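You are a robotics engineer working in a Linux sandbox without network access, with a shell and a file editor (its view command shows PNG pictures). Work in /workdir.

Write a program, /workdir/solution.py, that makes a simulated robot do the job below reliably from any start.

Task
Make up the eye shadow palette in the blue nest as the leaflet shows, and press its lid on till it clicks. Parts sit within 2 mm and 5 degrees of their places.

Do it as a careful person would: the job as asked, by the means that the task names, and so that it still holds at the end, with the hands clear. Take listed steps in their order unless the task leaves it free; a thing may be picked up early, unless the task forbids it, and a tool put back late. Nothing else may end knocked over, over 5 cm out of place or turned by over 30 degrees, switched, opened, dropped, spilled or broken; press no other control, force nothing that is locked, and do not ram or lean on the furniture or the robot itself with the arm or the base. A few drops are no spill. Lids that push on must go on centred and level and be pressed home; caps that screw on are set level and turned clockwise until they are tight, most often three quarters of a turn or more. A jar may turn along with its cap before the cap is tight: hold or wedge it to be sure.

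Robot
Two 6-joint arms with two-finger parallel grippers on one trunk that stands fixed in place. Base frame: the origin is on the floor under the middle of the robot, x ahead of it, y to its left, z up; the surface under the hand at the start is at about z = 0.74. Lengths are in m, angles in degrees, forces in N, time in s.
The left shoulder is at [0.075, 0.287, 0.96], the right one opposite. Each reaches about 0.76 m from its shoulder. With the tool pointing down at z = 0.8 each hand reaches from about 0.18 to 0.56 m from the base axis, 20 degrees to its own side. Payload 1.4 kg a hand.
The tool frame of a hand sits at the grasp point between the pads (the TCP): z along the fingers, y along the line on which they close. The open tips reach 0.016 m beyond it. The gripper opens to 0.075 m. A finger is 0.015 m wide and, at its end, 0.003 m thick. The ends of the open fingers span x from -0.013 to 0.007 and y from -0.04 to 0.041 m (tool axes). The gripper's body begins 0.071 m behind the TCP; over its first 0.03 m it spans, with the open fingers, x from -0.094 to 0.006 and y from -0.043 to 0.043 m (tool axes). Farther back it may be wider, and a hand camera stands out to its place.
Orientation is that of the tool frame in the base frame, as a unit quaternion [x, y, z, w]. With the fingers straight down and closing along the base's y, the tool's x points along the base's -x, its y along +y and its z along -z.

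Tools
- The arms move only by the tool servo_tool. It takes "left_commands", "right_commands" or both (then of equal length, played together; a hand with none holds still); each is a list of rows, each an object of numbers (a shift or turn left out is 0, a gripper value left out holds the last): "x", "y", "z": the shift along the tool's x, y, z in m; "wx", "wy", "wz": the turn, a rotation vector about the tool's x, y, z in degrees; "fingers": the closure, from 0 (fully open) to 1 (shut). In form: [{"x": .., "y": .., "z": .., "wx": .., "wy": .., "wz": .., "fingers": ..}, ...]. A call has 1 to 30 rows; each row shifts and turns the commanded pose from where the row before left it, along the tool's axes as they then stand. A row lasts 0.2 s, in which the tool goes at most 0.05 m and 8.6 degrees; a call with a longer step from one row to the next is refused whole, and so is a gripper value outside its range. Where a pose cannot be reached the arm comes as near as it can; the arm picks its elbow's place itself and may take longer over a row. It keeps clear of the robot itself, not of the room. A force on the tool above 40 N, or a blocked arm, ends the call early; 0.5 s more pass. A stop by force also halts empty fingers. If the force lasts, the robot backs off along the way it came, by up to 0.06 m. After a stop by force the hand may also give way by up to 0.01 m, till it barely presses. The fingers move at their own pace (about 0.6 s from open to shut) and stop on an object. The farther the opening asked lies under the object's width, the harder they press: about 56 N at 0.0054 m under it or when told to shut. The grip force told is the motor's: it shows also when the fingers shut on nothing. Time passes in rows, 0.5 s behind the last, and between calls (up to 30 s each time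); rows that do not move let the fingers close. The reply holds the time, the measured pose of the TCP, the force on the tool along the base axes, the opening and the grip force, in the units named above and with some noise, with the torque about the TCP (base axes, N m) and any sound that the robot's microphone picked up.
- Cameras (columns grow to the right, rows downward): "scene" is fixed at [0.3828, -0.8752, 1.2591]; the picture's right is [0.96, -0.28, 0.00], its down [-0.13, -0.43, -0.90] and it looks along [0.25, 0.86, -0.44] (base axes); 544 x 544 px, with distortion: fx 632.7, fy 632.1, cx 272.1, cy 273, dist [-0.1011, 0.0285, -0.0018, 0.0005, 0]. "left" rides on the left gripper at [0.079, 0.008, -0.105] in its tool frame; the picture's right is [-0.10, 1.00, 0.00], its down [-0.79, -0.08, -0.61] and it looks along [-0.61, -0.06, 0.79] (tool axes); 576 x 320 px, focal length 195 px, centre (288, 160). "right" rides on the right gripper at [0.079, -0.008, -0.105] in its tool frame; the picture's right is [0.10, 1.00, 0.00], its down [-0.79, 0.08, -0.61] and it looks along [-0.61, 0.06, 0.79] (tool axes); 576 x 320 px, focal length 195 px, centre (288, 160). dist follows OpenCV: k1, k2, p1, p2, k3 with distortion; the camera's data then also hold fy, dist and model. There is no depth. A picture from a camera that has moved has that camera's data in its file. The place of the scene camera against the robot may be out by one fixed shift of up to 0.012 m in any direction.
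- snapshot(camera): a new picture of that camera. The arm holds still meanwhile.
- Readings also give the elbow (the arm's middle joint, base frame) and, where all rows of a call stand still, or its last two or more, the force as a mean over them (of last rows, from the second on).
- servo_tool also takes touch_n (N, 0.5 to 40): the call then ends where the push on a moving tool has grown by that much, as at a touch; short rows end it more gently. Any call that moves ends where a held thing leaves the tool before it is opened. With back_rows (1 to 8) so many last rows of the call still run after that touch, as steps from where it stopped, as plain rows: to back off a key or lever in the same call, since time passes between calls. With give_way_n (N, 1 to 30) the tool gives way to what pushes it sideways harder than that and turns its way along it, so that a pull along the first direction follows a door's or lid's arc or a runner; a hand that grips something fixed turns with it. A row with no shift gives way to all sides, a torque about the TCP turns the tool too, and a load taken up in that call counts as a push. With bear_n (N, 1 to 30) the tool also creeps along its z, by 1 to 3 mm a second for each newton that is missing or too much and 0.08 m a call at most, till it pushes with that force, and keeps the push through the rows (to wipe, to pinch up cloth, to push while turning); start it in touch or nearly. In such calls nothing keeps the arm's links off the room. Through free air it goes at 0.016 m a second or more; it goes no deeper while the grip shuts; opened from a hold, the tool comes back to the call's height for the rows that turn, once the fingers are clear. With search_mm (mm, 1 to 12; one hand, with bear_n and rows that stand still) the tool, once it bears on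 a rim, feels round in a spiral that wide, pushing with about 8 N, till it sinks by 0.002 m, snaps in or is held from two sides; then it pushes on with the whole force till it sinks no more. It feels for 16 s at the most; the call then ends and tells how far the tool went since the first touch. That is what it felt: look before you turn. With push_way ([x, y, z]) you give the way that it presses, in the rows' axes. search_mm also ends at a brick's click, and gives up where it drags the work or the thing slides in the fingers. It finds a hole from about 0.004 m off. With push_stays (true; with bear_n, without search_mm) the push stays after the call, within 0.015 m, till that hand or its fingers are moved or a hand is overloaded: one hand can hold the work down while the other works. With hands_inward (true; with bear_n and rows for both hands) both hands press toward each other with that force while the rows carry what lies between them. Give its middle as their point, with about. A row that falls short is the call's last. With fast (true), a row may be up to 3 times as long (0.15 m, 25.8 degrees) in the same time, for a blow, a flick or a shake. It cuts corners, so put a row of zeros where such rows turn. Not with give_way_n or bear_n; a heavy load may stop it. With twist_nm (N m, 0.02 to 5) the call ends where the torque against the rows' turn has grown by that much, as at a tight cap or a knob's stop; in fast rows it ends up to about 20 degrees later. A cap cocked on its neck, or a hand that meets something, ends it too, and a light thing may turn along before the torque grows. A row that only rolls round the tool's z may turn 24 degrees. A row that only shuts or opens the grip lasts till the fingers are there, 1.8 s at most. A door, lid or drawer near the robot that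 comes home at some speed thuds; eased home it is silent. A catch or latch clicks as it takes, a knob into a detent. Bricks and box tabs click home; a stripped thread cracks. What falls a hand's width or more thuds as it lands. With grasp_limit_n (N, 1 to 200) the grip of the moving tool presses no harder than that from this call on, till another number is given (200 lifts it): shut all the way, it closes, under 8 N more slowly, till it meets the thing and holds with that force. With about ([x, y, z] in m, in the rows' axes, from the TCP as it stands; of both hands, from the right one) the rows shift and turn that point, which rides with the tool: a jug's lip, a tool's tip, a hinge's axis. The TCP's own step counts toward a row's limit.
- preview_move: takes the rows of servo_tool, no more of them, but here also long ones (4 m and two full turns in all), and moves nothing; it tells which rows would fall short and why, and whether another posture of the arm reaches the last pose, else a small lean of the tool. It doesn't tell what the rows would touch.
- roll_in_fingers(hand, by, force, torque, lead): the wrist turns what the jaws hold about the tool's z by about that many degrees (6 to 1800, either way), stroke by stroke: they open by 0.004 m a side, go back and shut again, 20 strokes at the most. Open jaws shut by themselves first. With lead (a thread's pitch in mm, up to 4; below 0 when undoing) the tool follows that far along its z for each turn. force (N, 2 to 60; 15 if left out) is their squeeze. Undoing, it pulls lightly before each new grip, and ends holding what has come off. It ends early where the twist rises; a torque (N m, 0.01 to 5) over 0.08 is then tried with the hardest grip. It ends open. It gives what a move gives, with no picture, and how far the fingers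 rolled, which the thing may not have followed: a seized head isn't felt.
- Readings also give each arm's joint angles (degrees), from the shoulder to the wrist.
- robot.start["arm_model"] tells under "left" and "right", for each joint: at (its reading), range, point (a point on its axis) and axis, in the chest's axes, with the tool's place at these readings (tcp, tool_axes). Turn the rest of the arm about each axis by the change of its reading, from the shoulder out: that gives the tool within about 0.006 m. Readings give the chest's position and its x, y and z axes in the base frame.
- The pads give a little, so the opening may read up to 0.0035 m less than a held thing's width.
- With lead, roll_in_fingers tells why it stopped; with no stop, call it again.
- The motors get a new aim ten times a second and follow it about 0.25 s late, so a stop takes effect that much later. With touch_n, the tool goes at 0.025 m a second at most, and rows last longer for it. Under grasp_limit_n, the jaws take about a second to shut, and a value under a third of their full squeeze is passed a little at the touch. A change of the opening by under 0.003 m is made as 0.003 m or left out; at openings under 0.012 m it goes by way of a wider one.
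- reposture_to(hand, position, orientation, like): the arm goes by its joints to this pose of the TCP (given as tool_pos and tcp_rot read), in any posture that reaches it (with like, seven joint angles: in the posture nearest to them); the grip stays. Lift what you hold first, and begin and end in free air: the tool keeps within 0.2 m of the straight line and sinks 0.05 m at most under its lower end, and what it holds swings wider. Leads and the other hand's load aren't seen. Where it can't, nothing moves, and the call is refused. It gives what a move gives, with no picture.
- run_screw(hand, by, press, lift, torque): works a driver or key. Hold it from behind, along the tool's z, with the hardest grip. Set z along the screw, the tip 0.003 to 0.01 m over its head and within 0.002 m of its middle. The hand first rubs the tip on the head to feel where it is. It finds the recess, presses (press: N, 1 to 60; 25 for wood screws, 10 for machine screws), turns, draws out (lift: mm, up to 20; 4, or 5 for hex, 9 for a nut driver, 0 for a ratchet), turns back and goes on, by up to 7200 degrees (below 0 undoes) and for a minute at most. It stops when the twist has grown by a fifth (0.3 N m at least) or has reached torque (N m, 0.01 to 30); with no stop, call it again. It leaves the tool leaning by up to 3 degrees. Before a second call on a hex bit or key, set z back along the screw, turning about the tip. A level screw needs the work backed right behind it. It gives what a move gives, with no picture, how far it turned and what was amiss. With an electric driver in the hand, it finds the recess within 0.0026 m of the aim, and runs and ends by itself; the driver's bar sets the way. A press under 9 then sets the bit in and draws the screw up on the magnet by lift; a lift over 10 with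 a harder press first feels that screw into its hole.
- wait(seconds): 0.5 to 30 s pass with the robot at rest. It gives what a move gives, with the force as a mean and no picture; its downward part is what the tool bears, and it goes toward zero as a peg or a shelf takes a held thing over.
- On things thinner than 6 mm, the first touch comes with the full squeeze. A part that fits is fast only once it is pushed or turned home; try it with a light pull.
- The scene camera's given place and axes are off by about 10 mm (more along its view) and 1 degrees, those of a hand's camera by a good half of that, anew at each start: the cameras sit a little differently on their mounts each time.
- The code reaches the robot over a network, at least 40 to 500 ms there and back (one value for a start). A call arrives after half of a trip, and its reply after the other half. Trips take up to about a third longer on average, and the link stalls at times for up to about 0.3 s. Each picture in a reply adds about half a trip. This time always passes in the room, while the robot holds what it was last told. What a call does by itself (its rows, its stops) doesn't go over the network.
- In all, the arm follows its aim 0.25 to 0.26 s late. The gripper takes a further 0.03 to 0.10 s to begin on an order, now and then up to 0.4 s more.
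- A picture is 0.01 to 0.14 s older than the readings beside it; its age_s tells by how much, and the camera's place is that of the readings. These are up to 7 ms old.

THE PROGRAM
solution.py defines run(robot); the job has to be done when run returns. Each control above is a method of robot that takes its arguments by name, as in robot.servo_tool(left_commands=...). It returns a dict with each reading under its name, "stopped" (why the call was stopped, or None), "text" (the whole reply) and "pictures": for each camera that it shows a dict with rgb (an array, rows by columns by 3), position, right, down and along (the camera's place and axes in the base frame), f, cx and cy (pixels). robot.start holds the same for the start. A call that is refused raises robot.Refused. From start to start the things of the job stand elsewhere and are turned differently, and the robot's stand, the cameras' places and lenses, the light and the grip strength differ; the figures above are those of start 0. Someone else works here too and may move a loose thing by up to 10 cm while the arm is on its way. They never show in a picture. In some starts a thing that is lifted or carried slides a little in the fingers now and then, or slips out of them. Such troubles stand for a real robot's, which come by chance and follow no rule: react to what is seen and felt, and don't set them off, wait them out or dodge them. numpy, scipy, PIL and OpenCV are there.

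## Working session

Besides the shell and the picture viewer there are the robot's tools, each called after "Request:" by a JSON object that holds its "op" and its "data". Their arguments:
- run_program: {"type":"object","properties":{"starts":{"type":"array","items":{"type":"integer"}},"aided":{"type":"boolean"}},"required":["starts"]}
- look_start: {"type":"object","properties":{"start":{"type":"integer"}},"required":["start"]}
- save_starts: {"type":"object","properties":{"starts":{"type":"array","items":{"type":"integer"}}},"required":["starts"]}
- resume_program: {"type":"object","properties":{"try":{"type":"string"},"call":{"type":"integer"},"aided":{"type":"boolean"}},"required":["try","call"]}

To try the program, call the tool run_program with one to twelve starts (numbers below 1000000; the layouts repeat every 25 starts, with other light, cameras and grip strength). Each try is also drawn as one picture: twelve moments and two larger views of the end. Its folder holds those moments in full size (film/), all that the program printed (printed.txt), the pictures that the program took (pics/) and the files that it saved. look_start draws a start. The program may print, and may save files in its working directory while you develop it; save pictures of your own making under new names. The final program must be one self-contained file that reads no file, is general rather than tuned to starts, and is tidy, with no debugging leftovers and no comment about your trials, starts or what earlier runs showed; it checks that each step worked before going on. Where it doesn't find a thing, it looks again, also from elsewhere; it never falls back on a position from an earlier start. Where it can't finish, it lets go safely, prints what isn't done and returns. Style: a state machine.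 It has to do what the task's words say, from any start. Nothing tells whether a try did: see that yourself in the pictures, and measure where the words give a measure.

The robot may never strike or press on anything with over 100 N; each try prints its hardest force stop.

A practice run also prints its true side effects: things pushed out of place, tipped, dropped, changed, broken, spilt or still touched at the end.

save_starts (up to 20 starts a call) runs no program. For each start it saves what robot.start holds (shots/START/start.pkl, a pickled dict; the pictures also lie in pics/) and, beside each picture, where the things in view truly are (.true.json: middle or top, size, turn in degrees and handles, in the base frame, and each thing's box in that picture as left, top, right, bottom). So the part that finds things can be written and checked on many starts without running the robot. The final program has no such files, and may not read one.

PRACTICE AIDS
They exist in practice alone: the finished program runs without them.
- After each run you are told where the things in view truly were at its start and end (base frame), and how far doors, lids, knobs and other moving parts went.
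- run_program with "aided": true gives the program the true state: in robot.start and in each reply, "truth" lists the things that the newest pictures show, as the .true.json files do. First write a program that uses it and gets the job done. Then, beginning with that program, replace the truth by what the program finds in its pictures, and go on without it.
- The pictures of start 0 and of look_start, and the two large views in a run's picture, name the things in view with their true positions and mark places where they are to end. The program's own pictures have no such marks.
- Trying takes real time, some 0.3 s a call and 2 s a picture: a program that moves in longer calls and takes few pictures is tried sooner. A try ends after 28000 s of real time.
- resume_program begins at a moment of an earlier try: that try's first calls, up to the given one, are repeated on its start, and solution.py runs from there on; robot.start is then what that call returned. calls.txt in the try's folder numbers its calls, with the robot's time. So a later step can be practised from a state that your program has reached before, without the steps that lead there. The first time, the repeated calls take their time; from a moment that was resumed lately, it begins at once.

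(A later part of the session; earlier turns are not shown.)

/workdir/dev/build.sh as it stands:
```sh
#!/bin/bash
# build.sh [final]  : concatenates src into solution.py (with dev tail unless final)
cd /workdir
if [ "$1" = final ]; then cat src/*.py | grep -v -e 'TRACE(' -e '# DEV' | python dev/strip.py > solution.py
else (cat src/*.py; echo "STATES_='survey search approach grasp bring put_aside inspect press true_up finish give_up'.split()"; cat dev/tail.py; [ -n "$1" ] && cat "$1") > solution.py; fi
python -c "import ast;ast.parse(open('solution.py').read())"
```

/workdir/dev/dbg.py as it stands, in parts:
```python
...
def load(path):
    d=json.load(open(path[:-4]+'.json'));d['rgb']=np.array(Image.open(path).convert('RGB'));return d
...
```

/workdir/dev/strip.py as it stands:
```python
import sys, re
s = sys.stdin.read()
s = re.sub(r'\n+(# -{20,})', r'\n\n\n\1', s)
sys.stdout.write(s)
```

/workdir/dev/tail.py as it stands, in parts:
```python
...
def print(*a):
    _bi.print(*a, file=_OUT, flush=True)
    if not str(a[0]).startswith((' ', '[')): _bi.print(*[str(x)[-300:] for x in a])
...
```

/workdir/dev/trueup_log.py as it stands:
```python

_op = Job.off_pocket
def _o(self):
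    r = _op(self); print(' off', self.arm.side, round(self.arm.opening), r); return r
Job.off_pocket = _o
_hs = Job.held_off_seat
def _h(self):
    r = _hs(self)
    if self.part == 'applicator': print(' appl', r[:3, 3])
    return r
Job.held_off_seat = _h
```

Request:
{"op": "run_program", "data": {"starts": [312,313,314,315,316,317,318,319,320,321,323,324], "aided": false}}

```text
start 312: the program ran to its end; ended at 932 s after 429 calls; force stops 0; side effects: none; picture: runs/053_start312/film.png
truly, at the start (base frame, m): palette nest middle [0.451, -0.094, 0.748], turned 67.0 degrees; palette case middle [0.48, 0.265, 0.757], turned -112.0 degrees; palette insert middle [0.562, 0.231, 0.757], turned -112.0 degrees; eye shadow pan middle [0.6, -0.334, 0.756], turned -84.0 degrees; eye shadow pan middle [0.607, -0.402, 0.756], turned -84.0 degrees; eye shadow pan middle [0.615, -0.469, 0.756], turned -84.0 degrees; eye shadow pan middle [0.52, -0.343, 0.756], turned -84.0 degrees; eye shadow pan middle [0.528, -0.41, 0.756], turned -84.0 degrees; eye shadow pan middle [0.535, -0.478, 0.756], turned -84.0 degrees; shadow applicator middle [0.443, -0.42, 0.756], turned -84.0 degrees; palette lid middle [0.643, 0.198, 0.757], turned -112.0 degrees; yellow t-shirt middle [0.31, -0.736, 0.775], its own corners (two of the hem, then the upper outer ends) [[0.305, -0.817, 0.742], [0.287, -0.741, 0.741], [0.408, -0.72, 0.741], [0.237, -0.797, 0.743]], the middle of its top edge [0.362, -0.644, 0.742], 17% lying open; gift box middle [0.19, 0.69, 0.885], turned 0.0 degrees; small parcel middle [0.4, 0.75, 0.9], turned 0.0 degrees; gift box lid middle [0.19, 0.767, 0.977], turned to 110.0 degrees (shut 0.0, open 115.0); second palette tray middle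 [0.523, -0.411, 0.746], turned -84.0 degrees
truly, at the end (base frame, m): palette nest middle [0.451, -0.094, 0.748], turned 67.0 degrees; palette case middle [0.444, -0.091, 0.757], turned -113.0 degrees; palette insert middle [0.444, -0.09, 0.761], turned 67.0 degrees; eye shadow pan middle [0.443, -0.075, 0.765], turned -113.0 degrees; eye shadow pan middle [0.412, -0.147, 0.765], turned -113.0 degrees; eye shadow pan middle [0.464, -0.027, 0.765], turned -113.0 degrees; eye shadow pan middle [0.423, -0.123, 0.765], turned -113.0 degrees; eye shadow pan middle [0.453, -0.051, 0.765], turned 67.0 degrees; eye shadow pan middle [0.433, -0.099, 0.765], turned 67.0 degrees; shadow applicator middle [0.459, -0.096, 0.765], turned 67.0 degrees; palette lid middle [0.444, -0.091, 0.767], turned -113.0 degrees; second palette tray middle [0.523, -0.411, 0.746], turned -84.0 degrees; gift box middle [0.19, 0.69, 0.885], turned 0.0 degrees; first palette tray middle [0.562, 0.231, 0.75], turned -112.0 degrees; small parcel middle [0.4, 0.75, 0.9], turned 0.0 degrees; yellow t-shirt middle [0.31, -0.736, 0.775], its own corners (two of the hem, then the upper outer ends) [[0.305, -0.817, 0.742], [0.287, -0.741, 0.741], [0.408, -0.72, 0.741], [0.237, -0.797, 0.743]], the middle of its top edge [0.362, -0.644, 0.742], 17% lying open
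truly, parts that move: gift box lid turns from 0 (shut) to 115 (open) degrees: 110 at the start, 110 to 110 on the way, 110 at the end
The palette is made up, and its lid has clicked.

start 313: the program ran to its end; ended at 976 s after 457 calls; force stops 0; side effects: none; picture: runs/053_start313/film.png
truly, at the start (base frame, m): palette nest middle [0.399, 0.009, 0.748], turned -139.0 degrees; palette case middle [0.424, 0.363, 0.757], turned -97.0 degrees; palette insert middle [0.511, 0.352, 0.757], turned -97.0 degrees; eye shadow pan middle [0.576, -0.248, 0.756], turned -89.0 degrees; eye shadow pan middle [0.578, -0.316, 0.756], turned -89.0 degrees; eye shadow pan middle [0.58, -0.384, 0.756], turned -89.0 degrees; eye shadow pan middle [0.496, -0.25, 0.756], turned -89.0 degrees; eye shadow pan middle [0.498, -0.318, 0.756], turned -89.0 degrees; eye shadow pan middle [0.5, -0.386, 0.756], turned -89.0 degrees; shadow applicator middle [0.413, -0.32, 0.756], turned -89.0 degrees; palette lid middle [0.598, 0.341, 0.757], turned -97.0 degrees; gift box middle [0.19, 0.74, 0.885], turned 0.0 degrees; yellow t-shirt middle [0.31, -0.686, 0.775], its own corners (two of the hem, then the upper outer ends) [[0.305, -0.767, 0.742], [0.287, -0.691, 0.741], [0.408, -0.67, 0.741], [0.237, -0.747, 0.743]], the middle of its top edge [0.362, -0.594, 0.742], 17% lying open; first palette tray middle [0.511, 0.352, 0.75], turned -97.0 degrees; small parcel middle [0.4, 0.8, 0.9], turned 0.0 degrees; second palette tray middle [0.493, -0.318, 0.746], turned -89.0 degrees
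truly, at the end (base frame, m): palette nest middle [0.4, 0.009, 0.748], turned -139.0 degrees; palette case middle [0.405, 0.004, 0.757], turned -139.0 degrees; palette insert middle [0.405, 0.004, 0.761], turned -139.0 degrees; eye shadow pan middle [0.4, -0.01, 0.765], turned 40.0 degrees; eye shadow pan middle [0.459, 0.041, 0.765], turned 41.0 degrees; eye shadow pan middle [0.36, -0.045, 0.765], turned -139.0 degrees; eye shadow pan middle [0.439, 0.024, 0.765], turned -139.0 degrees; eye shadow pan middle [0.38, -0.027, 0.765], turned -139.0 degrees; eye shadow pan middle [0.42, 0.007, 0.765], turned -139.0 degrees; shadow applicator middle [0.395, 0.015, 0.765], turned -139.0 degrees; palette lid middle [0.405, 0.004, 0.767], turned -139.0 degrees; second palette tray middle [0.493, -0.318, 0.746], turned -89.0 degrees; first palette tray middle [0.511, 0.352, 0.75], turned -97.0 degrees; yellow t-shirt middle [0.31, -0.686, 0.775], its own corners (two of the hem, then the upper outer ends) [[0.305, -0.767, 0.742], [0.287, -0.691, 0.741], [0.408, -0.67, 0.741], [0.237, -0.747, 0.743]], the middle of its top edge [0.362, -0.594, 0.742], 17% lying open; gift box middle [0.19, 0.74, 0.885], turned 0.0 degrees; small parcel middle [0.4, 0.8, 0.9], turned 0.0 degrees
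The case left the fingers.
The case left the fingers.
The lid left the fingers.
The palette is made up, and its lid has clicked.

start 314: the program ran to its end; ended at 782 s after 414 calls; force stops 0; side effects: none; picture: runs/053_start314/film.png
truly, at the start (base frame, m): palette nest middle [0.428, 0.058, 0.748], turned 27.0 degrees; palette case middle [0.464, 0.359, 0.757], turned -81.0 degrees; palette insert middle [0.551, 0.373, 0.757], turned -81.0 degrees; eye shadow pan middle [0.633, -0.316, 0.756], turned -103.0 degrees; eye shadow pan middle [0.618, -0.383, 0.756], turned -103.0 degrees; eye shadow pan middle [0.603, -0.449, 0.756], turned -103.0 degrees; eye shadow pan middle [0.554, -0.299, 0.756], turned -103.0 degrees; eye shadow pan middle [0.54, -0.365, 0.756], turned -103.0 degrees; eye shadow pan middle [0.525, -0.431, 0.756], turned -103.0 degrees; shadow applicator middle [0.457, -0.346, 0.756], turned -103.0 degrees; palette lid middle [0.638, 0.386, 0.757], turned -81.0 degrees; yellow t-shirt middle [0.31, -0.686, 0.775], its own corners (two of the hem, then the upper outer ends) [[0.305, -0.767, 0.742], [0.287, -0.691, 0.741], [0.408, -0.67, 0.741], [0.237, -0.747, 0.743]], the middle of its top edge [0.362, -0.594, 0.742], 17% lying open; second palette tray middle [0.535, -0.364, 0.746], turned -103.0 degrees; first palette tray middle [0.551, 0.373, 0.75], turned -81.0 degrees
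truly, at the end (base frame, m): palette nest middle [0.428, 0.058, 0.748], turned 27.0 degrees; palette case middle [0.424, 0.065, 0.757], turned -153.0 degrees; palette insert middle [0.424, 0.064, 0.761], turned 27.0 degrees; eye shadow pan middle [0.433, 0.076, 0.765], turned 28.0 degrees; eye shadow pan middle [0.363, 0.041, 0.765], turned 26.0 degrees; eye shadow pan middle [0.479, 0.1, 0.765], turned 27.0 degrees; eye shadow pan middle [0.386, 0.053, 0.765], turned -153.0 degrees; eye shadow pan middle [0.456, 0.088, 0.765], turned 27.0 degrees; eye shadow pan middle [0.409, 0.064, 0.765], turned 27.0 degrees; shadow applicator middle [0.432, 0.051, 0.765], turned 27.0 degrees; palette lid middle [0.424, 0.065, 0.767], turned 27.0 degrees; first palette tray middle [0.551, 0.373, 0.75], turned -81.0 degrees; second palette tray middle [0.535, -0.364, 0.746], turned -103.0 degrees; yellow t-shirt middle [0.31, -0.686, 0.775], its own corners (two of the hem, then the upper outer ends) [[0.305, -0.767, 0.742], [0.287, -0.691, 0.741], [0.408, -0.67, 0.741], [0.237, -0.747, 0.743]], the middle of its top edge [0.362, -0.594, 0.742], 17% lying open
The palette is made up, and its lid has clicked.

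start 315: the program ran to its end; ended at 766 s after 412 calls; force stops 0; side effects: none; picture: runs/053_start315/film.png
truly, at the start (base frame, m): palette nest middle [0.479, 0.05, 0.748], turned -113.0 degrees; palette case middle [0.444, 0.373, 0.757], turned -105.0 degrees; palette insert middle [0.529, 0.351, 0.757], turned -105.0 degrees; eye shadow pan middle [0.632, -0.269, 0.756], turned -100.0 degrees; eye shadow pan middle [0.62, -0.336, 0.756], turned -100.0 degrees; eye shadow pan middle [0.608, -0.403, 0.756], turned -100.0 degrees; eye shadow pan middle [0.553, -0.256, 0.756], turned -100.0 degrees; eye shadow pan middle [0.541, -0.323, 0.756], turned -100.0 degrees; eye shadow pan middle [0.53, -0.39, 0.756], turned -100.0 degrees; shadow applicator middle [0.458, -0.308, 0.756], turned -100.0 degrees; palette lid middle [0.614, 0.329, 0.757], turned -105.0 degrees; yellow t-shirt middle [0.31, -0.686, 0.775], its own corners (two of the hem, then the upper outer ends) [[0.305, -0.767, 0.742], [0.287, -0.691, 0.741], [0.408, -0.67, 0.741], [0.237, -0.747, 0.743]], the middle of its top edge [0.362, -0.594, 0.742], 17% lying open; first palette tray middle [0.529, 0.351, 0.75], turned -105.0 degrees; second palette tray middle [0.536, -0.322, 0.746], turned -100.0 degrees
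truly, at the end (base frame, m): palette nest middle [0.479, 0.051, 0.748], turned -113.0 degrees; palette case middle [0.487, 0.047, 0.757], turned 67.0 degrees; palette insert middle [0.487, 0.047, 0.761], turned -113.0 degrees; eye shadow pan middle [0.489, 0.033, 0.765], turned -113.0 degrees; eye shadow pan middle [0.52, 0.104, 0.765], turned 67.0 degrees; eye shadow pan middle [0.468, -0.016, 0.765], turned -113.0 degrees; eye shadow pan middle [0.509, 0.08, 0.765], turned 67.0 degrees; eye shadow pan middle [0.479, 0.008, 0.765], turned -113.0 degrees; eye shadow pan middle [0.499, 0.057, 0.765], turned 67.0 degrees; shadow applicator middle [0.474, 0.053, 0.765], turned 67.0 degrees; palette lid middle [0.487, 0.047, 0.767], turned -113.0 degrees; second palette tray middle [0.537, -0.322, 0.746], turned -100.0 degrees; first palette tray middle [0.529, 0.351, 0.75], turned -105.0 degrees; yellow t-shirt middle [0.31, -0.686, 0.775], its own corners (two of the hem, then the upper outer ends) [[0.305, -0.767, 0.742], [0.287, -0.691, 0.741], [0.408, -0.67, 0.741], [0.237, -0.747, 0.743]], the middle of its top edge [0.362, -0.594, 0.742], 17% lying open; gift box middle [0.19, 0.74, 0.885], turned 0.0 degrees; small parcel middle [0.4, 0.8, 0.9], turned 0.0 degrees
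truly, parts that move: gift box lid turns from 0 (shut) to 115 (open) degrees: 110 at the start, 110 to 110 on the way, 110 at the end
The palette is made up, and its lid has clicked.

start 316: the program ran to its end; ended at 891 s after 470 calls; force stops 0; side effects: none; picture: runs/053_start316/film.png
truly, at the start (base frame, m): palette nest middle [0.466, 0.016, 0.748], turned 46.0 degrees; palette case middle [0.48, 0.37, 0.757], turned -111.0 degrees; palette insert middle [0.562, 0.338, 0.757], turned -111.0 degrees; eye shadow pan middle [0.64, -0.313, 0.756], turned -95.0 degrees; eye shadow pan middle [0.634, -0.381, 0.756], turned -95.0 degrees; eye shadow pan middle [0.629, -0.449, 0.756], turned -95.0 degrees; eye shadow pan middle [0.56, -0.307, 0.756], turned -95.0 degrees; eye shadow pan middle [0.554, -0.375, 0.756], turned -95.0 degrees; eye shadow pan middle [0.549, -0.442, 0.756], turned -95.0 degrees; shadow applicator middle [0.47, -0.368, 0.756], turned -95.0 degrees; palette lid middle [0.644, 0.306, 0.757], turned -111.0 degrees; yellow t-shirt middle [0.31, -0.686, 0.775], its own corners (two of the hem, then the upper outer ends) [[0.305, -0.767, 0.742], [0.287, -0.691, 0.741], [0.408, -0.67, 0.741], [0.237, -0.747, 0.743]], the middle of its top edge [0.362, -0.594, 0.742], 17% lying open; first palette tray middle [0.562, 0.338, 0.75], turned -111.0 degrees; second palette tray middle [0.549, -0.374, 0.746], turned -95.0 degrees
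truly, at the end (base frame, m): palette nest middle [0.466, 0.016, 0.748], turned 46.0 degrees; palette case middle [0.46, 0.022, 0.757], turned -134.0 degrees; palette insert middle [0.46, 0.022, 0.761], turned 46.0 degrees; eye shadow pan middle [0.464, 0.036, 0.765], turned -134.0 degrees; eye shadow pan middle [0.409, -0.02, 0.765], turned -134.0 degrees; eye shadow pan middle [0.5, 0.074, 0.765], turned 46.0 degrees; eye shadow pan middle [0.427, -0.001, 0.765], turned -134.0 degrees; eye shadow pan middle [0.482, 0.054, 0.765], turned -134.0 degrees; eye shadow pan middle [0.446, 0.017, 0.765], turned 46.0 degrees; shadow applicator middle [0.471, 0.012, 0.765], turned 46.0 degrees; palette lid middle [0.46, 0.022, 0.767], turned -134.0 degrees; second palette tray middle [0.55, -0.374, 0.746], turned -95.0 degrees; first palette tray middle [0.562, 0.338, 0.75], turned -111.0 degrees; yellow t-shirt middle [0.31, -0.686, 0.775], its own corners (two of the hem, then the upper outer ends) [[0.305, -0.767, 0.742], [0.287, -0.691, 0.741], [0.408, -0.67, 0.741], [0.237, -0.747, 0.743]], the middle of its top edge [0.362, -0.594, 0.742], 17% lying open; gift box middle [0.19, 0.74, 0.885], turned 0.0 degrees; small parcel middle [0.4, 0.8, 0.9], turned 0.0 degrees
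The palette is made up, and its lid has clicked.

start 317: the program ran to its end; ended at 650 s after 349 calls; force stops 0; side effects: none; picture: runs/053_start317/film.png
truly, at the start (base frame, m): palette nest middle [0.444, 0.046, 0.748], turned -25.0 degrees; palette case middle [0.413, 0.355, 0.757], turned -74.0 degrees; palette insert middle [0.497, 0.38, 0.757], turned -74.0 degrees; eye shadow pan middle [0.622, -0.211, 0.756], turned -88.0 degrees; eye shadow pan middle [0.624, -0.279, 0.756], turned -88.0 degrees; eye shadow pan middle [0.626, -0.347, 0.756], turned -88.0 degrees; eye shadow pan middle [0.542, -0.214, 0.756], turned -88.0 degrees; eye shadow pan middle [0.544, -0.282, 0.756], turned -88.0 degrees; eye shadow pan middle [0.546, -0.35, 0.756], turned -88.0 degrees; shadow applicator middle [0.459, -0.284, 0.756], turned -88.0 degrees; palette lid middle [0.582, 0.405, 0.757], turned -74.0 degrees; yellow t-shirt middle [0.31, -0.586, 0.775], its own corners (two of the hem, then the upper outer ends) [[0.305, -0.667, 0.742], [0.287, -0.591, 0.741], [0.408, -0.57, 0.741], [0.237, -0.647, 0.743]], the middle of its top edge [0.362, -0.494, 0.742], 17% lying open; first palette tray middle [0.497, 0.38, 0.75], turned -74.0 degrees; second palette tray middle [0.539, -0.282, 0.746], turned -88.0 degrees
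truly, at the end (base frame, m): palette nest middle [0.444, 0.046, 0.748], turned -25.0 degrees; palette case middle [0.447, 0.053, 0.757], turned 154.0 degrees; palette insert middle [0.447, 0.053, 0.761], turned -26.0 degrees; eye shadow pan middle [0.462, 0.053, 0.765], turned -26.0 degrees; eye shadow pan middle [0.392, 0.087, 0.765], turned -26.0 degrees; eye shadow pan middle [0.509, 0.031, 0.765], turned -26.0 degrees; eye shadow pan middle [0.416, 0.076, 0.765], turned -26.0 degrees; eye shadow pan middle [0.485, 0.043, 0.765], turned -26.0 degrees; eye shadow pan middle [0.439, 0.064, 0.765], turned -26.0 degrees; shadow applicator middle [0.441, 0.038, 0.765], turned 154.0 degrees; palette lid middle [0.447, 0.053, 0.767], turned 154.0 degrees; yellow t-shirt middle [0.31, -0.586, 0.775], its own corners (two of the hem, then the upper outer ends) [[0.305, -0.667, 0.742], [0.287, -0.591, 0.741], [0.408, -0.57, 0.741], [0.237, -0.647, 0.743]], the middle of its top edge [0.362, -0.494, 0.742], 17% lying open; first palette tray middle [0.497, 0.38, 0.75], turned -74.0 degrees; second palette tray middle [0.539, -0.282, 0.746], turned -88.0 degrees
The palette is made up, and its lid has clicked.

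start 318: the program ran to its end; ended at 684 s after 331 calls; force stops 0; side effects: none; picture: runs/053_start318/film.png
truly, at the start (base frame, m): palette nest middle [0.449, 0.011, 0.748], turned -93.0 degrees; palette case middle [0.454, 0.379, 0.757], turned -113.0 degrees; palette insert middle [0.535, 0.344, 0.757], turned -113.0 degrees; eye shadow pan middle [0.63, -0.259, 0.756], turned -106.0 degrees; eye shadow pan middle [0.611, -0.324, 0.756], turned -106.0 degrees; eye shadow pan middle [0.592, -0.39, 0.756], turned -106.0 degrees; eye shadow pan middle [0.553, -0.237, 0.756], turned -106.0 degrees; eye shadow pan middle [0.534, -0.302, 0.756], turned -106.0 degrees; eye shadow pan middle [0.515, -0.367, 0.756], turned -106.0 degrees; shadow applicator middle [0.452, -0.278, 0.756], turned -106.0 degrees; palette lid middle [0.615, 0.31, 0.757], turned -113.0 degrees; yellow t-shirt middle [0.31, -0.686, 0.775], its own corners (two of the hem, then the upper outer ends) [[0.305, -0.767, 0.742], [0.287, -0.691, 0.741], [0.408, -0.67, 0.741], [0.237, -0.747, 0.743]], the middle of its top edge [0.362, -0.594, 0.742], 17% lying open; gift box middle [0.19, 0.74, 0.885], turned 0.0 degrees; gift box lid middle [0.19, 0.817, 0.977], turned to 110.0 degrees (shut 0.0, open 115.0); small parcel middle [0.4, 0.8, 0.9], turned 0.0 degrees; second palette tray middle [0.529, -0.301, 0.746], turned -106.0 degrees
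truly, at the end (base frame, m): palette nest middle [0.449, 0.011, 0.748], turned -93.0 degrees; palette case middle [0.458, 0.011, 0.757], turned 87.0 degrees; palette insert middle [0.457, 0.011, 0.761], turned -93.0 degrees; eye shadow pan middle [0.464, -0.002, 0.765], turned -93.0 degrees; eye shadow pan middle [0.467, 0.076, 0.765], turned -93.0 degrees; eye shadow pan middle [0.461, -0.054, 0.765], turned -92.0 degrees; eye shadow pan middle [0.466, 0.05, 0.765], turned -93.0 degrees; eye shadow pan middle [0.463, -0.028, 0.765], turned -93.0 degrees; eye shadow pan middle [0.465, 0.024, 0.765], turned -92.0 degrees; shadow applicator middle [0.442, 0.012, 0.765], turned -93.0 degrees; palette lid middle [0.458, 0.011, 0.767], turned 87.0 degrees; second palette tray middle [0.529, -0.301, 0.746], turned -106.0 degrees; first palette tray middle [0.535, 0.344, 0.75], turned -113.0 degrees; yellow t-shirt middle [0.31, -0.686, 0.775], its own corners (two of the hem, then the upper outer ends) [[0.305, -0.767, 0.742], [0.287, -0.691, 0.741], [0.408, -0.67, 0.741], [0.237, -0.747, 0.743]], the middle of its top edge [0.362, -0.594, 0.742], 17% lying open; gift box middle [0.19, 0.74, 0.885], turned 0.0 degrees; small parcel middle [0.4, 0.8, 0.9], turned 0.0 degrees
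truly, parts that move: gift box lid turns from 0 (shut) to 115 (open) degrees: 110 at the start, 110 to 110 on the way, 110 at the end
The palette is made up, and its lid has clicked.

start 319: the program ran to its end; ended at 776 s after 369 calls; force stops 0; side effects: none; picture: runs/053_start319/film.png
truly, at the start (base frame, m): palette nest middle [0.413, 0.055, 0.748], turned -165.0 degrees; palette case middle [0.469, 0.462, 0.757], turned -115.0 degrees; palette insert middle [0.548, 0.425, 0.757], turned -115.0 degrees; eye shadow pan middle [0.608, -0.203, 0.756], turned -86.0 degrees; eye shadow pan middle [0.613, -0.271, 0.756], turned -86.0 degrees; eye shadow pan middle [0.618, -0.339, 0.756], turned -86.0 degrees; eye shadow pan middle [0.528, -0.209, 0.756], turned -86.0 degrees; eye shadow pan middle [0.533, -0.277, 0.756], turned -86.0 degrees; eye shadow pan middle [0.538, -0.345, 0.756], turned -86.0 degrees; shadow applicator middle [0.448, -0.283, 0.756], turned -86.0 degrees; palette lid middle [0.628, 0.388, 0.757], turned -115.0 degrees; yellow t-shirt middle [0.31, -0.636, 0.775], its own corners (two of the hem, then the upper outer ends) [[0.305, -0.717, 0.742], [0.287, -0.641, 0.741], [0.408, -0.62, 0.741], [0.237, -0.697, 0.743]], the middle of its top edge [0.362, -0.544, 0.742], 17% lying open; second palette tray middle [0.528, -0.277, 0.746], turned -86.0 degrees; first palette tray middle [0.548, 0.425, 0.75], turned -115.0 degrees
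truly, at the end (base frame, m): palette nest middle [0.413, 0.055, 0.748], turned -165.0 degrees; palette case middle [0.415, 0.047, 0.757], turned -165.0 degrees; palette insert middle [0.416, 0.047, 0.761], turned -165.0 degrees; eye shadow pan middle [0.406, 0.038, 0.765], turned 15.0 degrees; eye shadow pan middle [0.481, 0.059, 0.765], turned 15.0 degrees; eye shadow pan middle [0.354, 0.023, 0.765], turned 15.0 degrees; eye shadow pan middle [0.455, 0.052, 0.765], turned 15.0 degrees; eye shadow pan middle [0.381, 0.031, 0.765], turned -164.0 degrees; eye shadow pan middle [0.43, 0.045, 0.765], turned -165.0 degrees; shadow applicator middle [0.412, 0.063, 0.765], turned -165.0 degrees; palette lid middle [0.415, 0.047, 0.767], turned -164.0 degrees; yellow t-shirt middle [0.31, -0.636, 0.775], its own corners (two of the hem, then the upper outer ends) [[0.305, -0.717, 0.742], [0.287, -0.641, 0.741], [0.408, -0.62, 0.741], [0.237, -0.697, 0.743]], the middle of its top edge [0.362, -0.544, 0.742], 17% lying open; second palette tray middle [0.528, -0.277, 0.746], turned -86.0 degrees; first palette tray middle [0.548, 0.425, 0.75], turned -115.0 degrees; gift box middle [0.19, 0.79, 0.885], turned 0.0 degrees
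The palette is made up, and its lid has clicked.

start 320: the program ran to its end; ended at 696 s after 353 calls; force stops 0; side effects: none; picture: runs/053_start320/film.png
truly, at the start (base frame, m): palette nest middle [0.421, -0.058, 0.748], turned 23.0 degrees; palette case middle [0.458, 0.232, 0.757], turned -76.0 degrees; palette insert middle [0.543, 0.253, 0.757], turned -76.0 degrees; eye shadow pan middle [0.577, -0.351, 0.756], turned -89.0 degrees; eye shadow pan middle [0.578, -0.419, 0.756], turned -89.0 degrees; eye shadow pan middle [0.578, -0.487, 0.756], turned -89.0 degrees; eye shadow pan middle [0.497, -0.352, 0.756], turned -89.0 degrees; eye shadow pan middle [0.498, -0.42, 0.756], turned -89.0 degrees; eye shadow pan middle [0.498, -0.488, 0.756], turned -89.0 degrees; shadow applicator middle [0.413, -0.421, 0.756], turned -89.0 degrees; palette lid middle [0.629, 0.274, 0.757], turned -76.0 degrees; yellow t-shirt middle [0.31, -0.786, 0.775], its own corners (two of the hem, then the upper outer ends) [[0.305, -0.867, 0.742], [0.287, -0.791, 0.741], [0.408, -0.77, 0.741], [0.237, -0.847, 0.743]], the middle of its top edge [0.362, -0.694, 0.742], 17% lying open; first palette tray middle [0.543, 0.253, 0.75], turned -76.0 degrees; second palette tray middle [0.493, -0.42, 0.746], turned -89.0 degrees
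truly, at the end (base frame, m): palette nest middle [0.421, -0.058, 0.748], turned 23.0 degrees; palette case middle [0.418, -0.05, 0.757], turned 23.0 degrees; palette insert middle [0.417, -0.05, 0.761], turned 22.0 degrees; eye shadow pan middle [0.427, -0.039, 0.765], turned -158.0 degrees; eye shadow pan middle [0.355, -0.069, 0.765], turned -158.0 degrees; eye shadow pan middle [0.475, -0.019, 0.765], turned 23.0 degrees; eye shadow pan middle [0.379, -0.059, 0.765], turned -158.0 degrees; eye shadow pan middle [0.45, -0.029, 0.765], turned 22.0 degrees; eye shadow pan middle [0.403, -0.049, 0.765], turned 22.0 degrees; shadow applicator middle [0.424, -0.065, 0.765], turned -158.0 degrees; palette lid middle [0.418, -0.05, 0.767], turned -157.0 degrees; second palette tray middle [0.493, -0.42, 0.746], turned -89.0 degrees; gift box middle [0.19, 0.64, 0.885], turned 0.0 degrees; small parcel middle [0.4, 0.7, 0.9], turned 0.0 degrees; gift box lid middle [0.19, 0.717, 0.977], turned to 110.0 degrees (shut 0.0, open 115.0); first palette tray middle [0.543, 0.253, 0.75], turned -76.0 degrees
truly, parts that move: gift box lid turns from 0 (shut) to 115 (open) degrees: 110 at the start, 110 to 110 on the way, 110 at the end
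The palette is made up, and its lid has clicked.

start 321: the program ran to its end; ended at 678 s after 370 calls; force stops 0; side effects: none; picture: runs/053_start321/film.png
truly, at the start (base frame, m): palette nest middle [0.431, 0.01, 0.748], turned 27.0 degrees; palette case middle [0.419, 0.34, 0.757], turned -86.0 degrees; palette insert middle [0.506, 0.346, 0.757], turned -86.0 degrees; eye shadow pan middle [0.615, -0.286, 0.756], turned -112.0 degrees; eye shadow pan middle [0.589, -0.349, 0.756], turned -112.0 degrees; eye shadow pan middle [0.564, -0.412, 0.756], turned -112.0 degrees; eye shadow pan middle [0.541, -0.256, 0.756], turned -112.0 degrees; eye shadow pan middle [0.515, -0.319, 0.756], turned -112.0 degrees; eye shadow pan middle [0.49, -0.382, 0.756], turned -112.0 degrees; shadow applicator middle [0.437, -0.287, 0.756], turned -112.0 degrees; palette lid middle [0.594, 0.352, 0.757], turned -86.0 degrees; yellow t-shirt middle [0.31, -0.686, 0.775], its own corners (two of the hem, then the upper outer ends) [[0.305, -0.767, 0.742], [0.287, -0.691, 0.741], [0.408, -0.67, 0.741], [0.237, -0.747, 0.743]], the middle of its top edge [0.362, -0.594, 0.742], 17% lying open; second palette tray middle [0.511, -0.317, 0.746], turned -112.0 degrees; first palette tray middle [0.506, 0.346, 0.75], turned -86.0 degrees
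truly, at the end (base frame, m): palette nest middle [0.431, 0.01, 0.748], turned 27.0 degrees; palette case middle [0.428, 0.017, 0.757], turned -154.0 degrees; palette insert middle [0.427, 0.017, 0.761], turned 27.0 degrees; eye shadow pan middle [0.436, 0.029, 0.765], turned 27.0 degrees; eye shadow pan middle [0.366, -0.006, 0.765], turned 27.0 degrees; eye shadow pan middle [0.483, 0.053, 0.765], turned -153.0 degrees; eye shadow pan middle [0.39, 0.006, 0.765], turned -153.0 degrees; eye shadow pan middle [0.459, 0.041, 0.765], turned -153.0 degrees; eye shadow pan middle [0.413, 0.018, 0.765], turned -153.0 degrees; shadow applicator middle [0.434, 0.003, 0.765], turned -153.0 degrees; palette lid middle [0.428, 0.017, 0.767], turned 27.0 degrees; second palette tray middle [0.511, -0.317, 0.746], turned -112.0 degrees; first palette tray middle [0.506, 0.346, 0.75], turned -86.0 degrees; yellow t-shirt middle [0.31, -0.686, 0.775], its own corners (two of the hem, then the upper outer ends) [[0.305, -0.767, 0.742], [0.287, -0.691, 0.741], [0.408, -0.67, 0.741], [0.237, -0.747, 0.743]], the middle of its top edge [0.362, -0.594, 0.742], 17% lying open; gift box middle [0.19, 0.74, 0.885], turned 0.0 degrees; small parcel middle [0.4, 0.8, 0.9], turned 0.0 degrees
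truly, parts that move: gift box lid turns from 0 (shut) to 115 (open) degrees: 110 at the start, 110 to 110 on the way, 110 at the end
The palette is made up, and its lid has clicked.

start 323: the program ran to its end; ended at 850 s after 444 calls; force stops 0; side effects: none; picture: runs/053_start323/film.png
truly, at the start (base frame, m): palette nest middle [0.457, -0.067, 0.748], turned 38.0 degrees; palette case middle [0.471, 0.285, 0.757], turned -70.0 degrees; palette insert middle [0.554, 0.315, 0.757], turned -70.0 degrees; eye shadow pan middle [0.596, -0.278, 0.756], turned -81.0 degrees; eye shadow pan middle [0.607, -0.345, 0.756], turned -81.0 degrees; eye shadow pan middle [0.618, -0.413, 0.756], turned -81.0 degrees; eye shadow pan middle [0.517, -0.291, 0.756], turned -81.0 degrees; eye shadow pan middle [0.528, -0.358, 0.756], turned -81.0 degrees; eye shadow pan middle [0.538, -0.425, 0.756], turned -81.0 degrees; shadow applicator middle [0.444, -0.371, 0.756], turned -81.0 degrees; palette lid middle [0.637, 0.344, 0.757], turned -70.0 degrees; yellow t-shirt middle [0.31, -0.686, 0.775], its own corners (two of the hem, then the upper outer ends) [[0.305, -0.767, 0.742], [0.287, -0.691, 0.741], [0.408, -0.67, 0.741], [0.237, -0.747, 0.743]], the middle of its top edge [0.362, -0.594, 0.742], 17% lying open; second palette tray middle [0.523, -0.359, 0.746], turned -81.0 degrees
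truly, at the end (base frame, m): palette nest middle [0.456, -0.067, 0.748], turned 38.0 degrees; palette case middle [0.451, -0.061, 0.757], turned -142.0 degrees; palette insert middle [0.451, -0.061, 0.761], turned 38.0 degrees; eye shadow pan middle [0.457, -0.048, 0.765], turned -142.0 degrees; eye shadow pan middle [0.396, -0.096, 0.765], turned -142.0 degrees; eye shadow pan middle [0.498, -0.015, 0.765], turned -142.0 degrees; eye shadow pan middle [0.416, -0.08, 0.765], turned -142.0 degrees; eye shadow pan middle [0.477, -0.032, 0.765], turned -142.0 degrees; eye shadow pan middle [0.436, -0.064, 0.765], turned 38.0 degrees; shadow applicator middle [0.461, -0.074, 0.765], turned -142.0 degrees; palette lid middle [0.451, -0.061, 0.767], turned -142.0 degrees; second palette tray middle [0.523, -0.359, 0.746], turned -81.0 degrees; first palette tray middle [0.554, 0.315, 0.75], turned -70.0 degrees; yellow t-shirt middle [0.31, -0.686, 0.775], its own corners (two of the hem, then the upper outer ends) [[0.305, -0.767, 0.742], [0.287, -0.691, 0.741], [0.408, -0.67, 0.741], [0.237, -0.747, 0.743]], the middle of its top edge [0.362, -0.594, 0.742], 17% lying open; gift box middle [0.19, 0.74, 0.885], turned 0.0 degrees; small parcel middle [0.4, 0.8, 0.9], turned 0.0 degrees
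The case left the fingers.
The palette is made up, and its lid has clicked.

start 324: the program ran to its end; ended at 625 s after 247 calls; force stops 0; side effects: none; picture: runs/053_start324/film.png
truly, at the start (base frame, m): palette nest middle [0.395, 0.053, 0.748], turned -24.0 degrees; palette case middle [0.48, 0.39, 0.757], turned -111.0 degrees; palette insert middle [0.563, 0.358, 0.757], turned -111.0 degrees; eye shadow pan middle [0.584, -0.229, 0.756], turned -96.0 degrees; eye shadow pan middle [0.577, -0.297, 0.756], turned -96.0 degrees; eye shadow pan middle [0.57, -0.364, 0.756], turned -96.0 degrees; eye shadow pan middle [0.505, -0.221, 0.756], turned -96.0 degrees; eye shadow pan middle [0.498, -0.289, 0.756], turned -96.0 degrees; eye shadow pan middle [0.491, -0.356, 0.756], turned -96.0 degrees; shadow applicator middle [0.413, -0.28, 0.756], turned -96.0 degrees; palette lid middle [0.645, 0.327, 0.757], turned -111.0 degrees; yellow t-shirt middle [0.31, -0.686, 0.775], its own corners (two of the hem, then the upper outer ends) [[0.305, -0.767, 0.742], [0.287, -0.691, 0.741], [0.408, -0.67, 0.741], [0.237, -0.747, 0.743]], the middle of its top edge [0.362, -0.594, 0.742], 17% lying open; gift box middle [0.19, 0.74, 0.885], turned 0.0 degrees; gift box lid middle [0.19, 0.817, 0.977], turned to 110.0 degrees (shut 0.0, open 115.0); second palette tray middle [0.493, -0.288, 0.746], turned -96.0 degrees; small parcel middle [0.4, 0.8, 0.9], turned 0.0 degrees
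truly, at the end (base frame, m): palette nest middle [0.395, 0.053, 0.748], turned -24.0 degrees; palette case middle [0.48, 0.39, 0.757], turned -111.0 degrees; palette insert middle [0.563, 0.358, 0.757], turned -111.0 degrees; eye shadow pan middle [0.584, -0.229, 0.756], turned -96.0 degrees; eye shadow pan middle [0.577, -0.297, 0.756], turned -96.0 degrees; eye shadow pan middle [0.57, -0.364, 0.756], turned -96.0 degrees; eye shadow pan middle [0.505, -0.221, 0.756], turned -96.0 degrees; eye shadow pan middle [0.498, -0.289, 0.756], turned -96.0 degrees; eye shadow pan middle [0.491, -0.356, 0.756], turned -96.0 degrees; shadow applicator middle [0.413, -0.28, 0.756], turned -96.0 degrees; palette lid middle [0.645, 0.327, 0.757], turned -111.0 degrees; second palette tray middle [0.493, -0.288, 0.746], turned -96.0 degrees; first palette tray middle [0.563, 0.358, 0.75], turned -111.0 degrees; yellow t-shirt middle [0.31, -0.686, 0.775], its own corners (two of the hem, then the upper outer ends) [[0.305, -0.767, 0.742], [0.287, -0.691, 0.741], [0.408, -0.67, 0.741], [0.237, -0.747, 0.743]], the middle of its top edge [0.362, -0.594, 0.742], 17% lying open; gift box middle [0.19, 0.74, 0.885], turned 0.0 degrees; small parcel middle [0.4, 0.8, 0.9], turned 0.0 degrees
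truly, parts that move: gift box lid turns from 0 (shut) to 115 (open) degrees: 110 at the start, 110 to 110 on the way, 110 at the end
Stopped: too many tries to find what is needed for the case
Not done: case, insert, cream, pink, gold, brown, purple, green, applicator, lid, pressing the lid on
```

```bash
cd /workdir && cp solution.py dev/solution_053.py; ls runs/053_start324/pics | grep png | head -60 | tr '\n' ' '; echo; ls runs/053_start324/pics | grep -c png; cat dev/mont.py | head -20; sed -n 1,70p runs/053_start324/calls.txt | awk '{printf "%s:%s ", $1, substr($4,1,4)}'
```

```text
000_left.png 000_right.png 000_scene.png 004_right.png 005_right.png 009_left.png 010_left.png 013_left.png 016_left.png 020_right.png 023_right.png 025_right.png 028_right.png 031_right.png 035_left.png 037_left.png 040_left.png 043_left.png 046_left.png 048_left.png 051_left.png 053_left.png 056_left.png 058_left.png 061_left.png 063_left.png 066_left.png 068_left.png 071_left.png 074_left.png 076_left.png 079_left.png 081_left.png 083_left.png 086_left.png 088_left.png 091_left.png 093_left.png 095_left.png 098_left.png 100_left.png 102_left.png 105_left.png 107_left.png 109_left.png 112_left.png 114_left.png 116_left.png 119_left.png 121_left.png 124_left.png 126_left.png 128_left.png 130_left.png 133_left.png 135_left.png 137_left.png 140_left.png 142_left.png 144_left.png 
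125
import sys
from PIL import Image, ImageDraw
def mont(files,out,cols=2,sc=1.5):
    ims=[Image.open(f).convert('RGB') for f in files]
    w=max(i.width for i in ims);h=max(i.height for i in ims);w=int(w*sc);h=int(h*sc)
    W=Image.new('RGB',(w*cols,h*((len(ims)+cols-1)//cols)))
    for k,(im,f) in enumerate(zip(ims,files)):
        im=im.resize((int(im.width*sc),int(im.height*sc)),Image.LANCZOS)
        ImageDraw.Draw(im).text((4,4),f.split('/')[-1],fill=(255,255,0))
        W.paste(im,((k%cols)*w,(k//cols)*h))
    W.save(out)
if __name__=='__main__':
    mont(sys.argv[4:],sys.argv[1],int(sys.argv[2]),float(sys.argv[3]))
1:serv 2:serv 3:snap 4:snap 5:serv 6:serv 7:snap 8:snap 9:serv 10:snap 11:serv 12:snap 13:serv 14:serv 15:snap 16:serv 17:snap 18:serv 19:snap 20:serv 21:snap 22:serv 23:snap 24:serv 25:serv 26:snap 27:serv 28:snap 29:serv 30:snap 31:serv 32:snap 33:serv 34:snap 35:serv 36:snap 37:serv 38:snap 39:serv 40:snap 41:serv 42:snap 43:serv 44:snap 45:serv 46:snap 47:serv 48:snap 49:serv 50:snap 51:serv 52:snap 53:serv 54:snap 55:serv 56:snap 57:serv 58:snap 59:serv 60:snap 61:serv 62:snap 63:serv 64:snap 65:serv 66:snap 67:serv 68:snap 69:serv 70:snap 
```

```bash
cd /workdir/runs/053_start324/pics && python /workdir/dev/mont.py /tmp/a.png 3 0.9 010_left.png 013_left.png 016_left.png 035_left.png 037_left.png 040_left.png 043_left.png 046_left.png 048_left.png 051_left.png 053_left.png 056_left.png
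```

```text
(no output)
```

View /tmp/a.png

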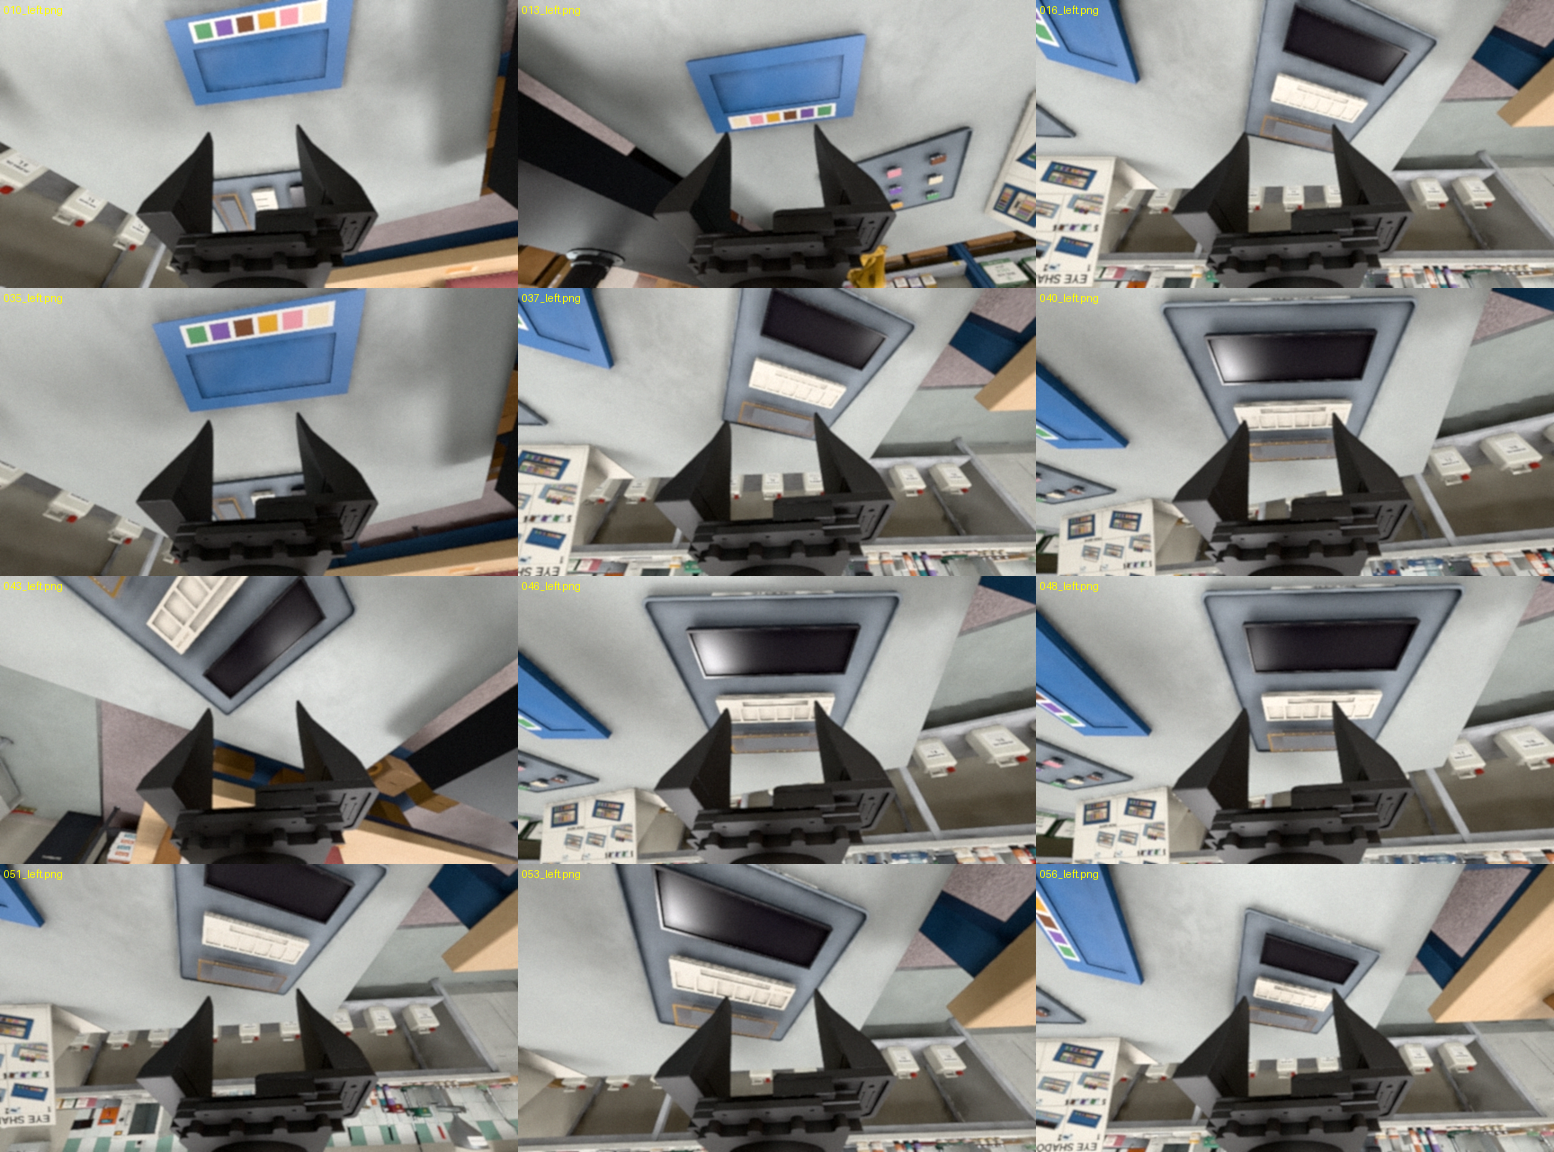

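```bash
cd /workdir && dev/build.sh dev/trueup_log.py; cat dev/v.py | head -30
```

```text
# v.py run pics(comma/range) [scale] [box] [cols] [gamma] : overlay of logged fits
from dbg import *
def getlog(run): return pickle.load(open(glob.glob(f'/workdir/runs/{run}*/log.pkl')[0],'rb'))
def mkview(e):
    v=View(dict(rgb=e['rgb'],f=194.7,cx=288,cy=160));v.hidden=e['hidden'];return v
if __name__=='__main__':
    L=getlog(sys.argv[1]);ks=[]
    for p in sys.argv[2].split(','):
        a=list(map(int,p.split('-')));ks+=list(range(a[0],a[-1]+1))
    sc=int(sys.argv[3]) if len(sys.argv)>3 else 1
    box=tuple(map(int,sys.argv[4].split(','))) if len(sys.argv)>4 and sys.argv[4]!='-' else None
    ims=[]
    for k in ks:
        e=L[k];v=mkview(e);print(k,e['state'],e['side'],' '.join(f'{f[0]}:{f[4]:.2f}/{f[5]}' for f in e['fits'] if f[5] or f[0]=='held'))
        items=[(KINDS[f[1]].model,f[3],None) for f in e['fits'] if f[5] and not os.environ.get('RAW')]
        im=draw(v,items,sc,box,float(sys.argv[6]) if len(sys.argv)>6 else .8).copy();cv2.putText(im,str(k),(4,16),0,.6,(255,0,255),2);ims.append(im)
    sheet(ims,int(sys.argv[5]) if len(sys.argv)>5 else 3)
```

Request:
{"op": "run_program", "data": {"starts": [324], "aided": true}}

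```text
start 324: the program ran to its end; ended at 614 s after 251 calls; force stops 0; side effects: none; picture: runs/054_start324/film.png
truly, at the start (base frame, m): palette nest middle [0.395, 0.053, 0.748], turned -24.0 degrees; palette case middle [0.48, 0.39, 0.757], turned -111.0 degrees; palette insert middle [0.563, 0.358, 0.757], turned -111.0 degrees; eye shadow pan middle [0.584, -0.229, 0.756], turned -96.0 degrees; eye shadow pan middle [0.577, -0.297, 0.756], turned -96.0 degrees; eye shadow pan middle [0.57, -0.364, 0.756], turned -96.0 degrees; eye shadow pan middle [0.505, -0.221, 0.756], turned -96.0 degrees; eye shadow pan middle [0.498, -0.289, 0.756], turned -96.0 degrees; eye shadow pan middle [0.491, -0.356, 0.756], turned -96.0 degrees; shadow applicator middle [0.413, -0.28, 0.756], turned -96.0 degrees; palette lid middle [0.645, 0.327, 0.757], turned -111.0 degrees; yellow t-shirt middle [0.31, -0.686, 0.775], its own corners (two of the hem, then the upper outer ends) [[0.305, -0.767, 0.742], [0.287, -0.691, 0.741], [0.408, -0.67, 0.741], [0.237, -0.747, 0.743]], the middle of its top edge [0.362, -0.594, 0.742], 17% lying open; gift box middle [0.19, 0.74, 0.885], turned 0.0 degrees; gift box lid middle [0.19, 0.817, 0.977], turned to 110.0 degrees (shut 0.0, open 115.0); second palette tray middle [0.493, -0.288, 0.746], turned -96.0 degrees; small parcel middle [0.4, 0.8, 0.9], turned 0.0 degrees
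truly, at the end (base frame, m): palette nest middle [0.395, 0.053, 0.748], turned -24.0 degrees; palette case middle [0.48, 0.39, 0.757], turned -111.0 degrees; palette insert middle [0.563, 0.358, 0.757], turned -111.0 degrees; eye shadow pan middle [0.584, -0.229, 0.756], turned -96.0 degrees; eye shadow pan middle [0.577, -0.297, 0.756], turned -96.0 degrees; eye shadow pan middle [0.57, -0.364, 0.756], turned -96.0 degrees; eye shadow pan middle [0.505, -0.221, 0.756], turned -96.0 degrees; eye shadow pan middle [0.498, -0.289, 0.756], turned -96.0 degrees; eye shadow pan middle [0.491, -0.356, 0.756], turned -96.0 degrees; shadow applicator middle [0.413, -0.28, 0.756], turned -96.0 degrees; palette lid middle [0.645, 0.327, 0.757], turned -111.0 degrees; second palette tray middle [0.493, -0.288, 0.746], turned -96.0 degrees; first palette tray middle [0.563, 0.358, 0.75], turned -111.0 degrees; yellow t-shirt middle [0.31, -0.686, 0.775], its own corners (two of the hem, then the upper outer ends) [[0.305, -0.767, 0.742], [0.287, -0.691, 0.741], [0.408, -0.67, 0.741], [0.237, -0.747, 0.743]], the middle of its top edge [0.362, -0.594, 0.742], 17% lying open; gift box middle [0.19, 0.74, 0.885], turned 0.0 degrees; small parcel middle [0.4, 0.8, 0.9], turned 0.0 degrees
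truly, parts that move: gift box lid turns from 0 (shut) to 115 (open) degrees: 110 at the start, 110 to 110 on the way, 110 at the end
Stopped: too many tries to find what is needed for the case
Not done: case, insert, cream, pink, gold, brown, purple, green, applicator, lid, pressing the lid on
```

```bash
cd /workdir && head -40 runs/054_start324/dev.txt | cut -c1-110; python - <<'E'
import pickle
L=pickle.load(open('/workdir/runs/054_start324/log.pkl','rb'))
for k,e in enumerate(L[:34]):
    f=[f for f in e['fits'] if f[1]=='case']
    if f: print(k,e['state'],' '.join('%s:%.2f/%d'%(x[0][:5],x[4],x[5]) for x in f[:4]))
E
```

```text
[survey None c0 p0]
[search nest c0 p0]
[survey None c10 p5]
[search insert c10 p5]
[survey None c14 p7]
[search applicator c14 p7]
[survey None c21 p10]
[search case c26 p12]
  plan left 0 True 0 0 [404.7  56.3]
[approach case c48 p23]
[search case c50 p24]
  plan left 5 True 0 0 [404.7  56.3]
[approach case c68 p33]
[search case c70 p34]
  plan left 12 True 0 0 [404.8  56.2]
[approach case c86 p42]
[search case c88 p43]
  plan left 17 True 0 0 [404.8  56. ]
[approach case c106 p52]
[search case c108 p53]
  plan left 24 True 0 0 [405.   55.9]
[approach case c126 p62]
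[search case c128 p63]
  plan left 4 True 0 8 [405.1  55.9]
[approach case c138 p68]
[search case c140 p69]
  plan left 24 True 0 0 [405.1  55.8]
[approach case c158 p78]
[search case c160 p79]
  plan left 29 True 0 0 [405.1  55.8]
[approach case c178 p88]
[search case c180 p89]
  plan left 41 True 0 0 [405.   55.8]
[approach case c198 p98]
[search case c200 p99]
  plan left 48 True 0 0 [405.   55.8]
[approach case c218 p108]
[search case c220 p109]
  plan left 30 True 0 28 [405.   55.8]
[approach case c230 p114]
22 search case case:0.91/68
23 approach case case:0.53/164 case:0.53/162
32 search case case:0.90/83
33 approach case case:0.58/168 case:0.57/165
```

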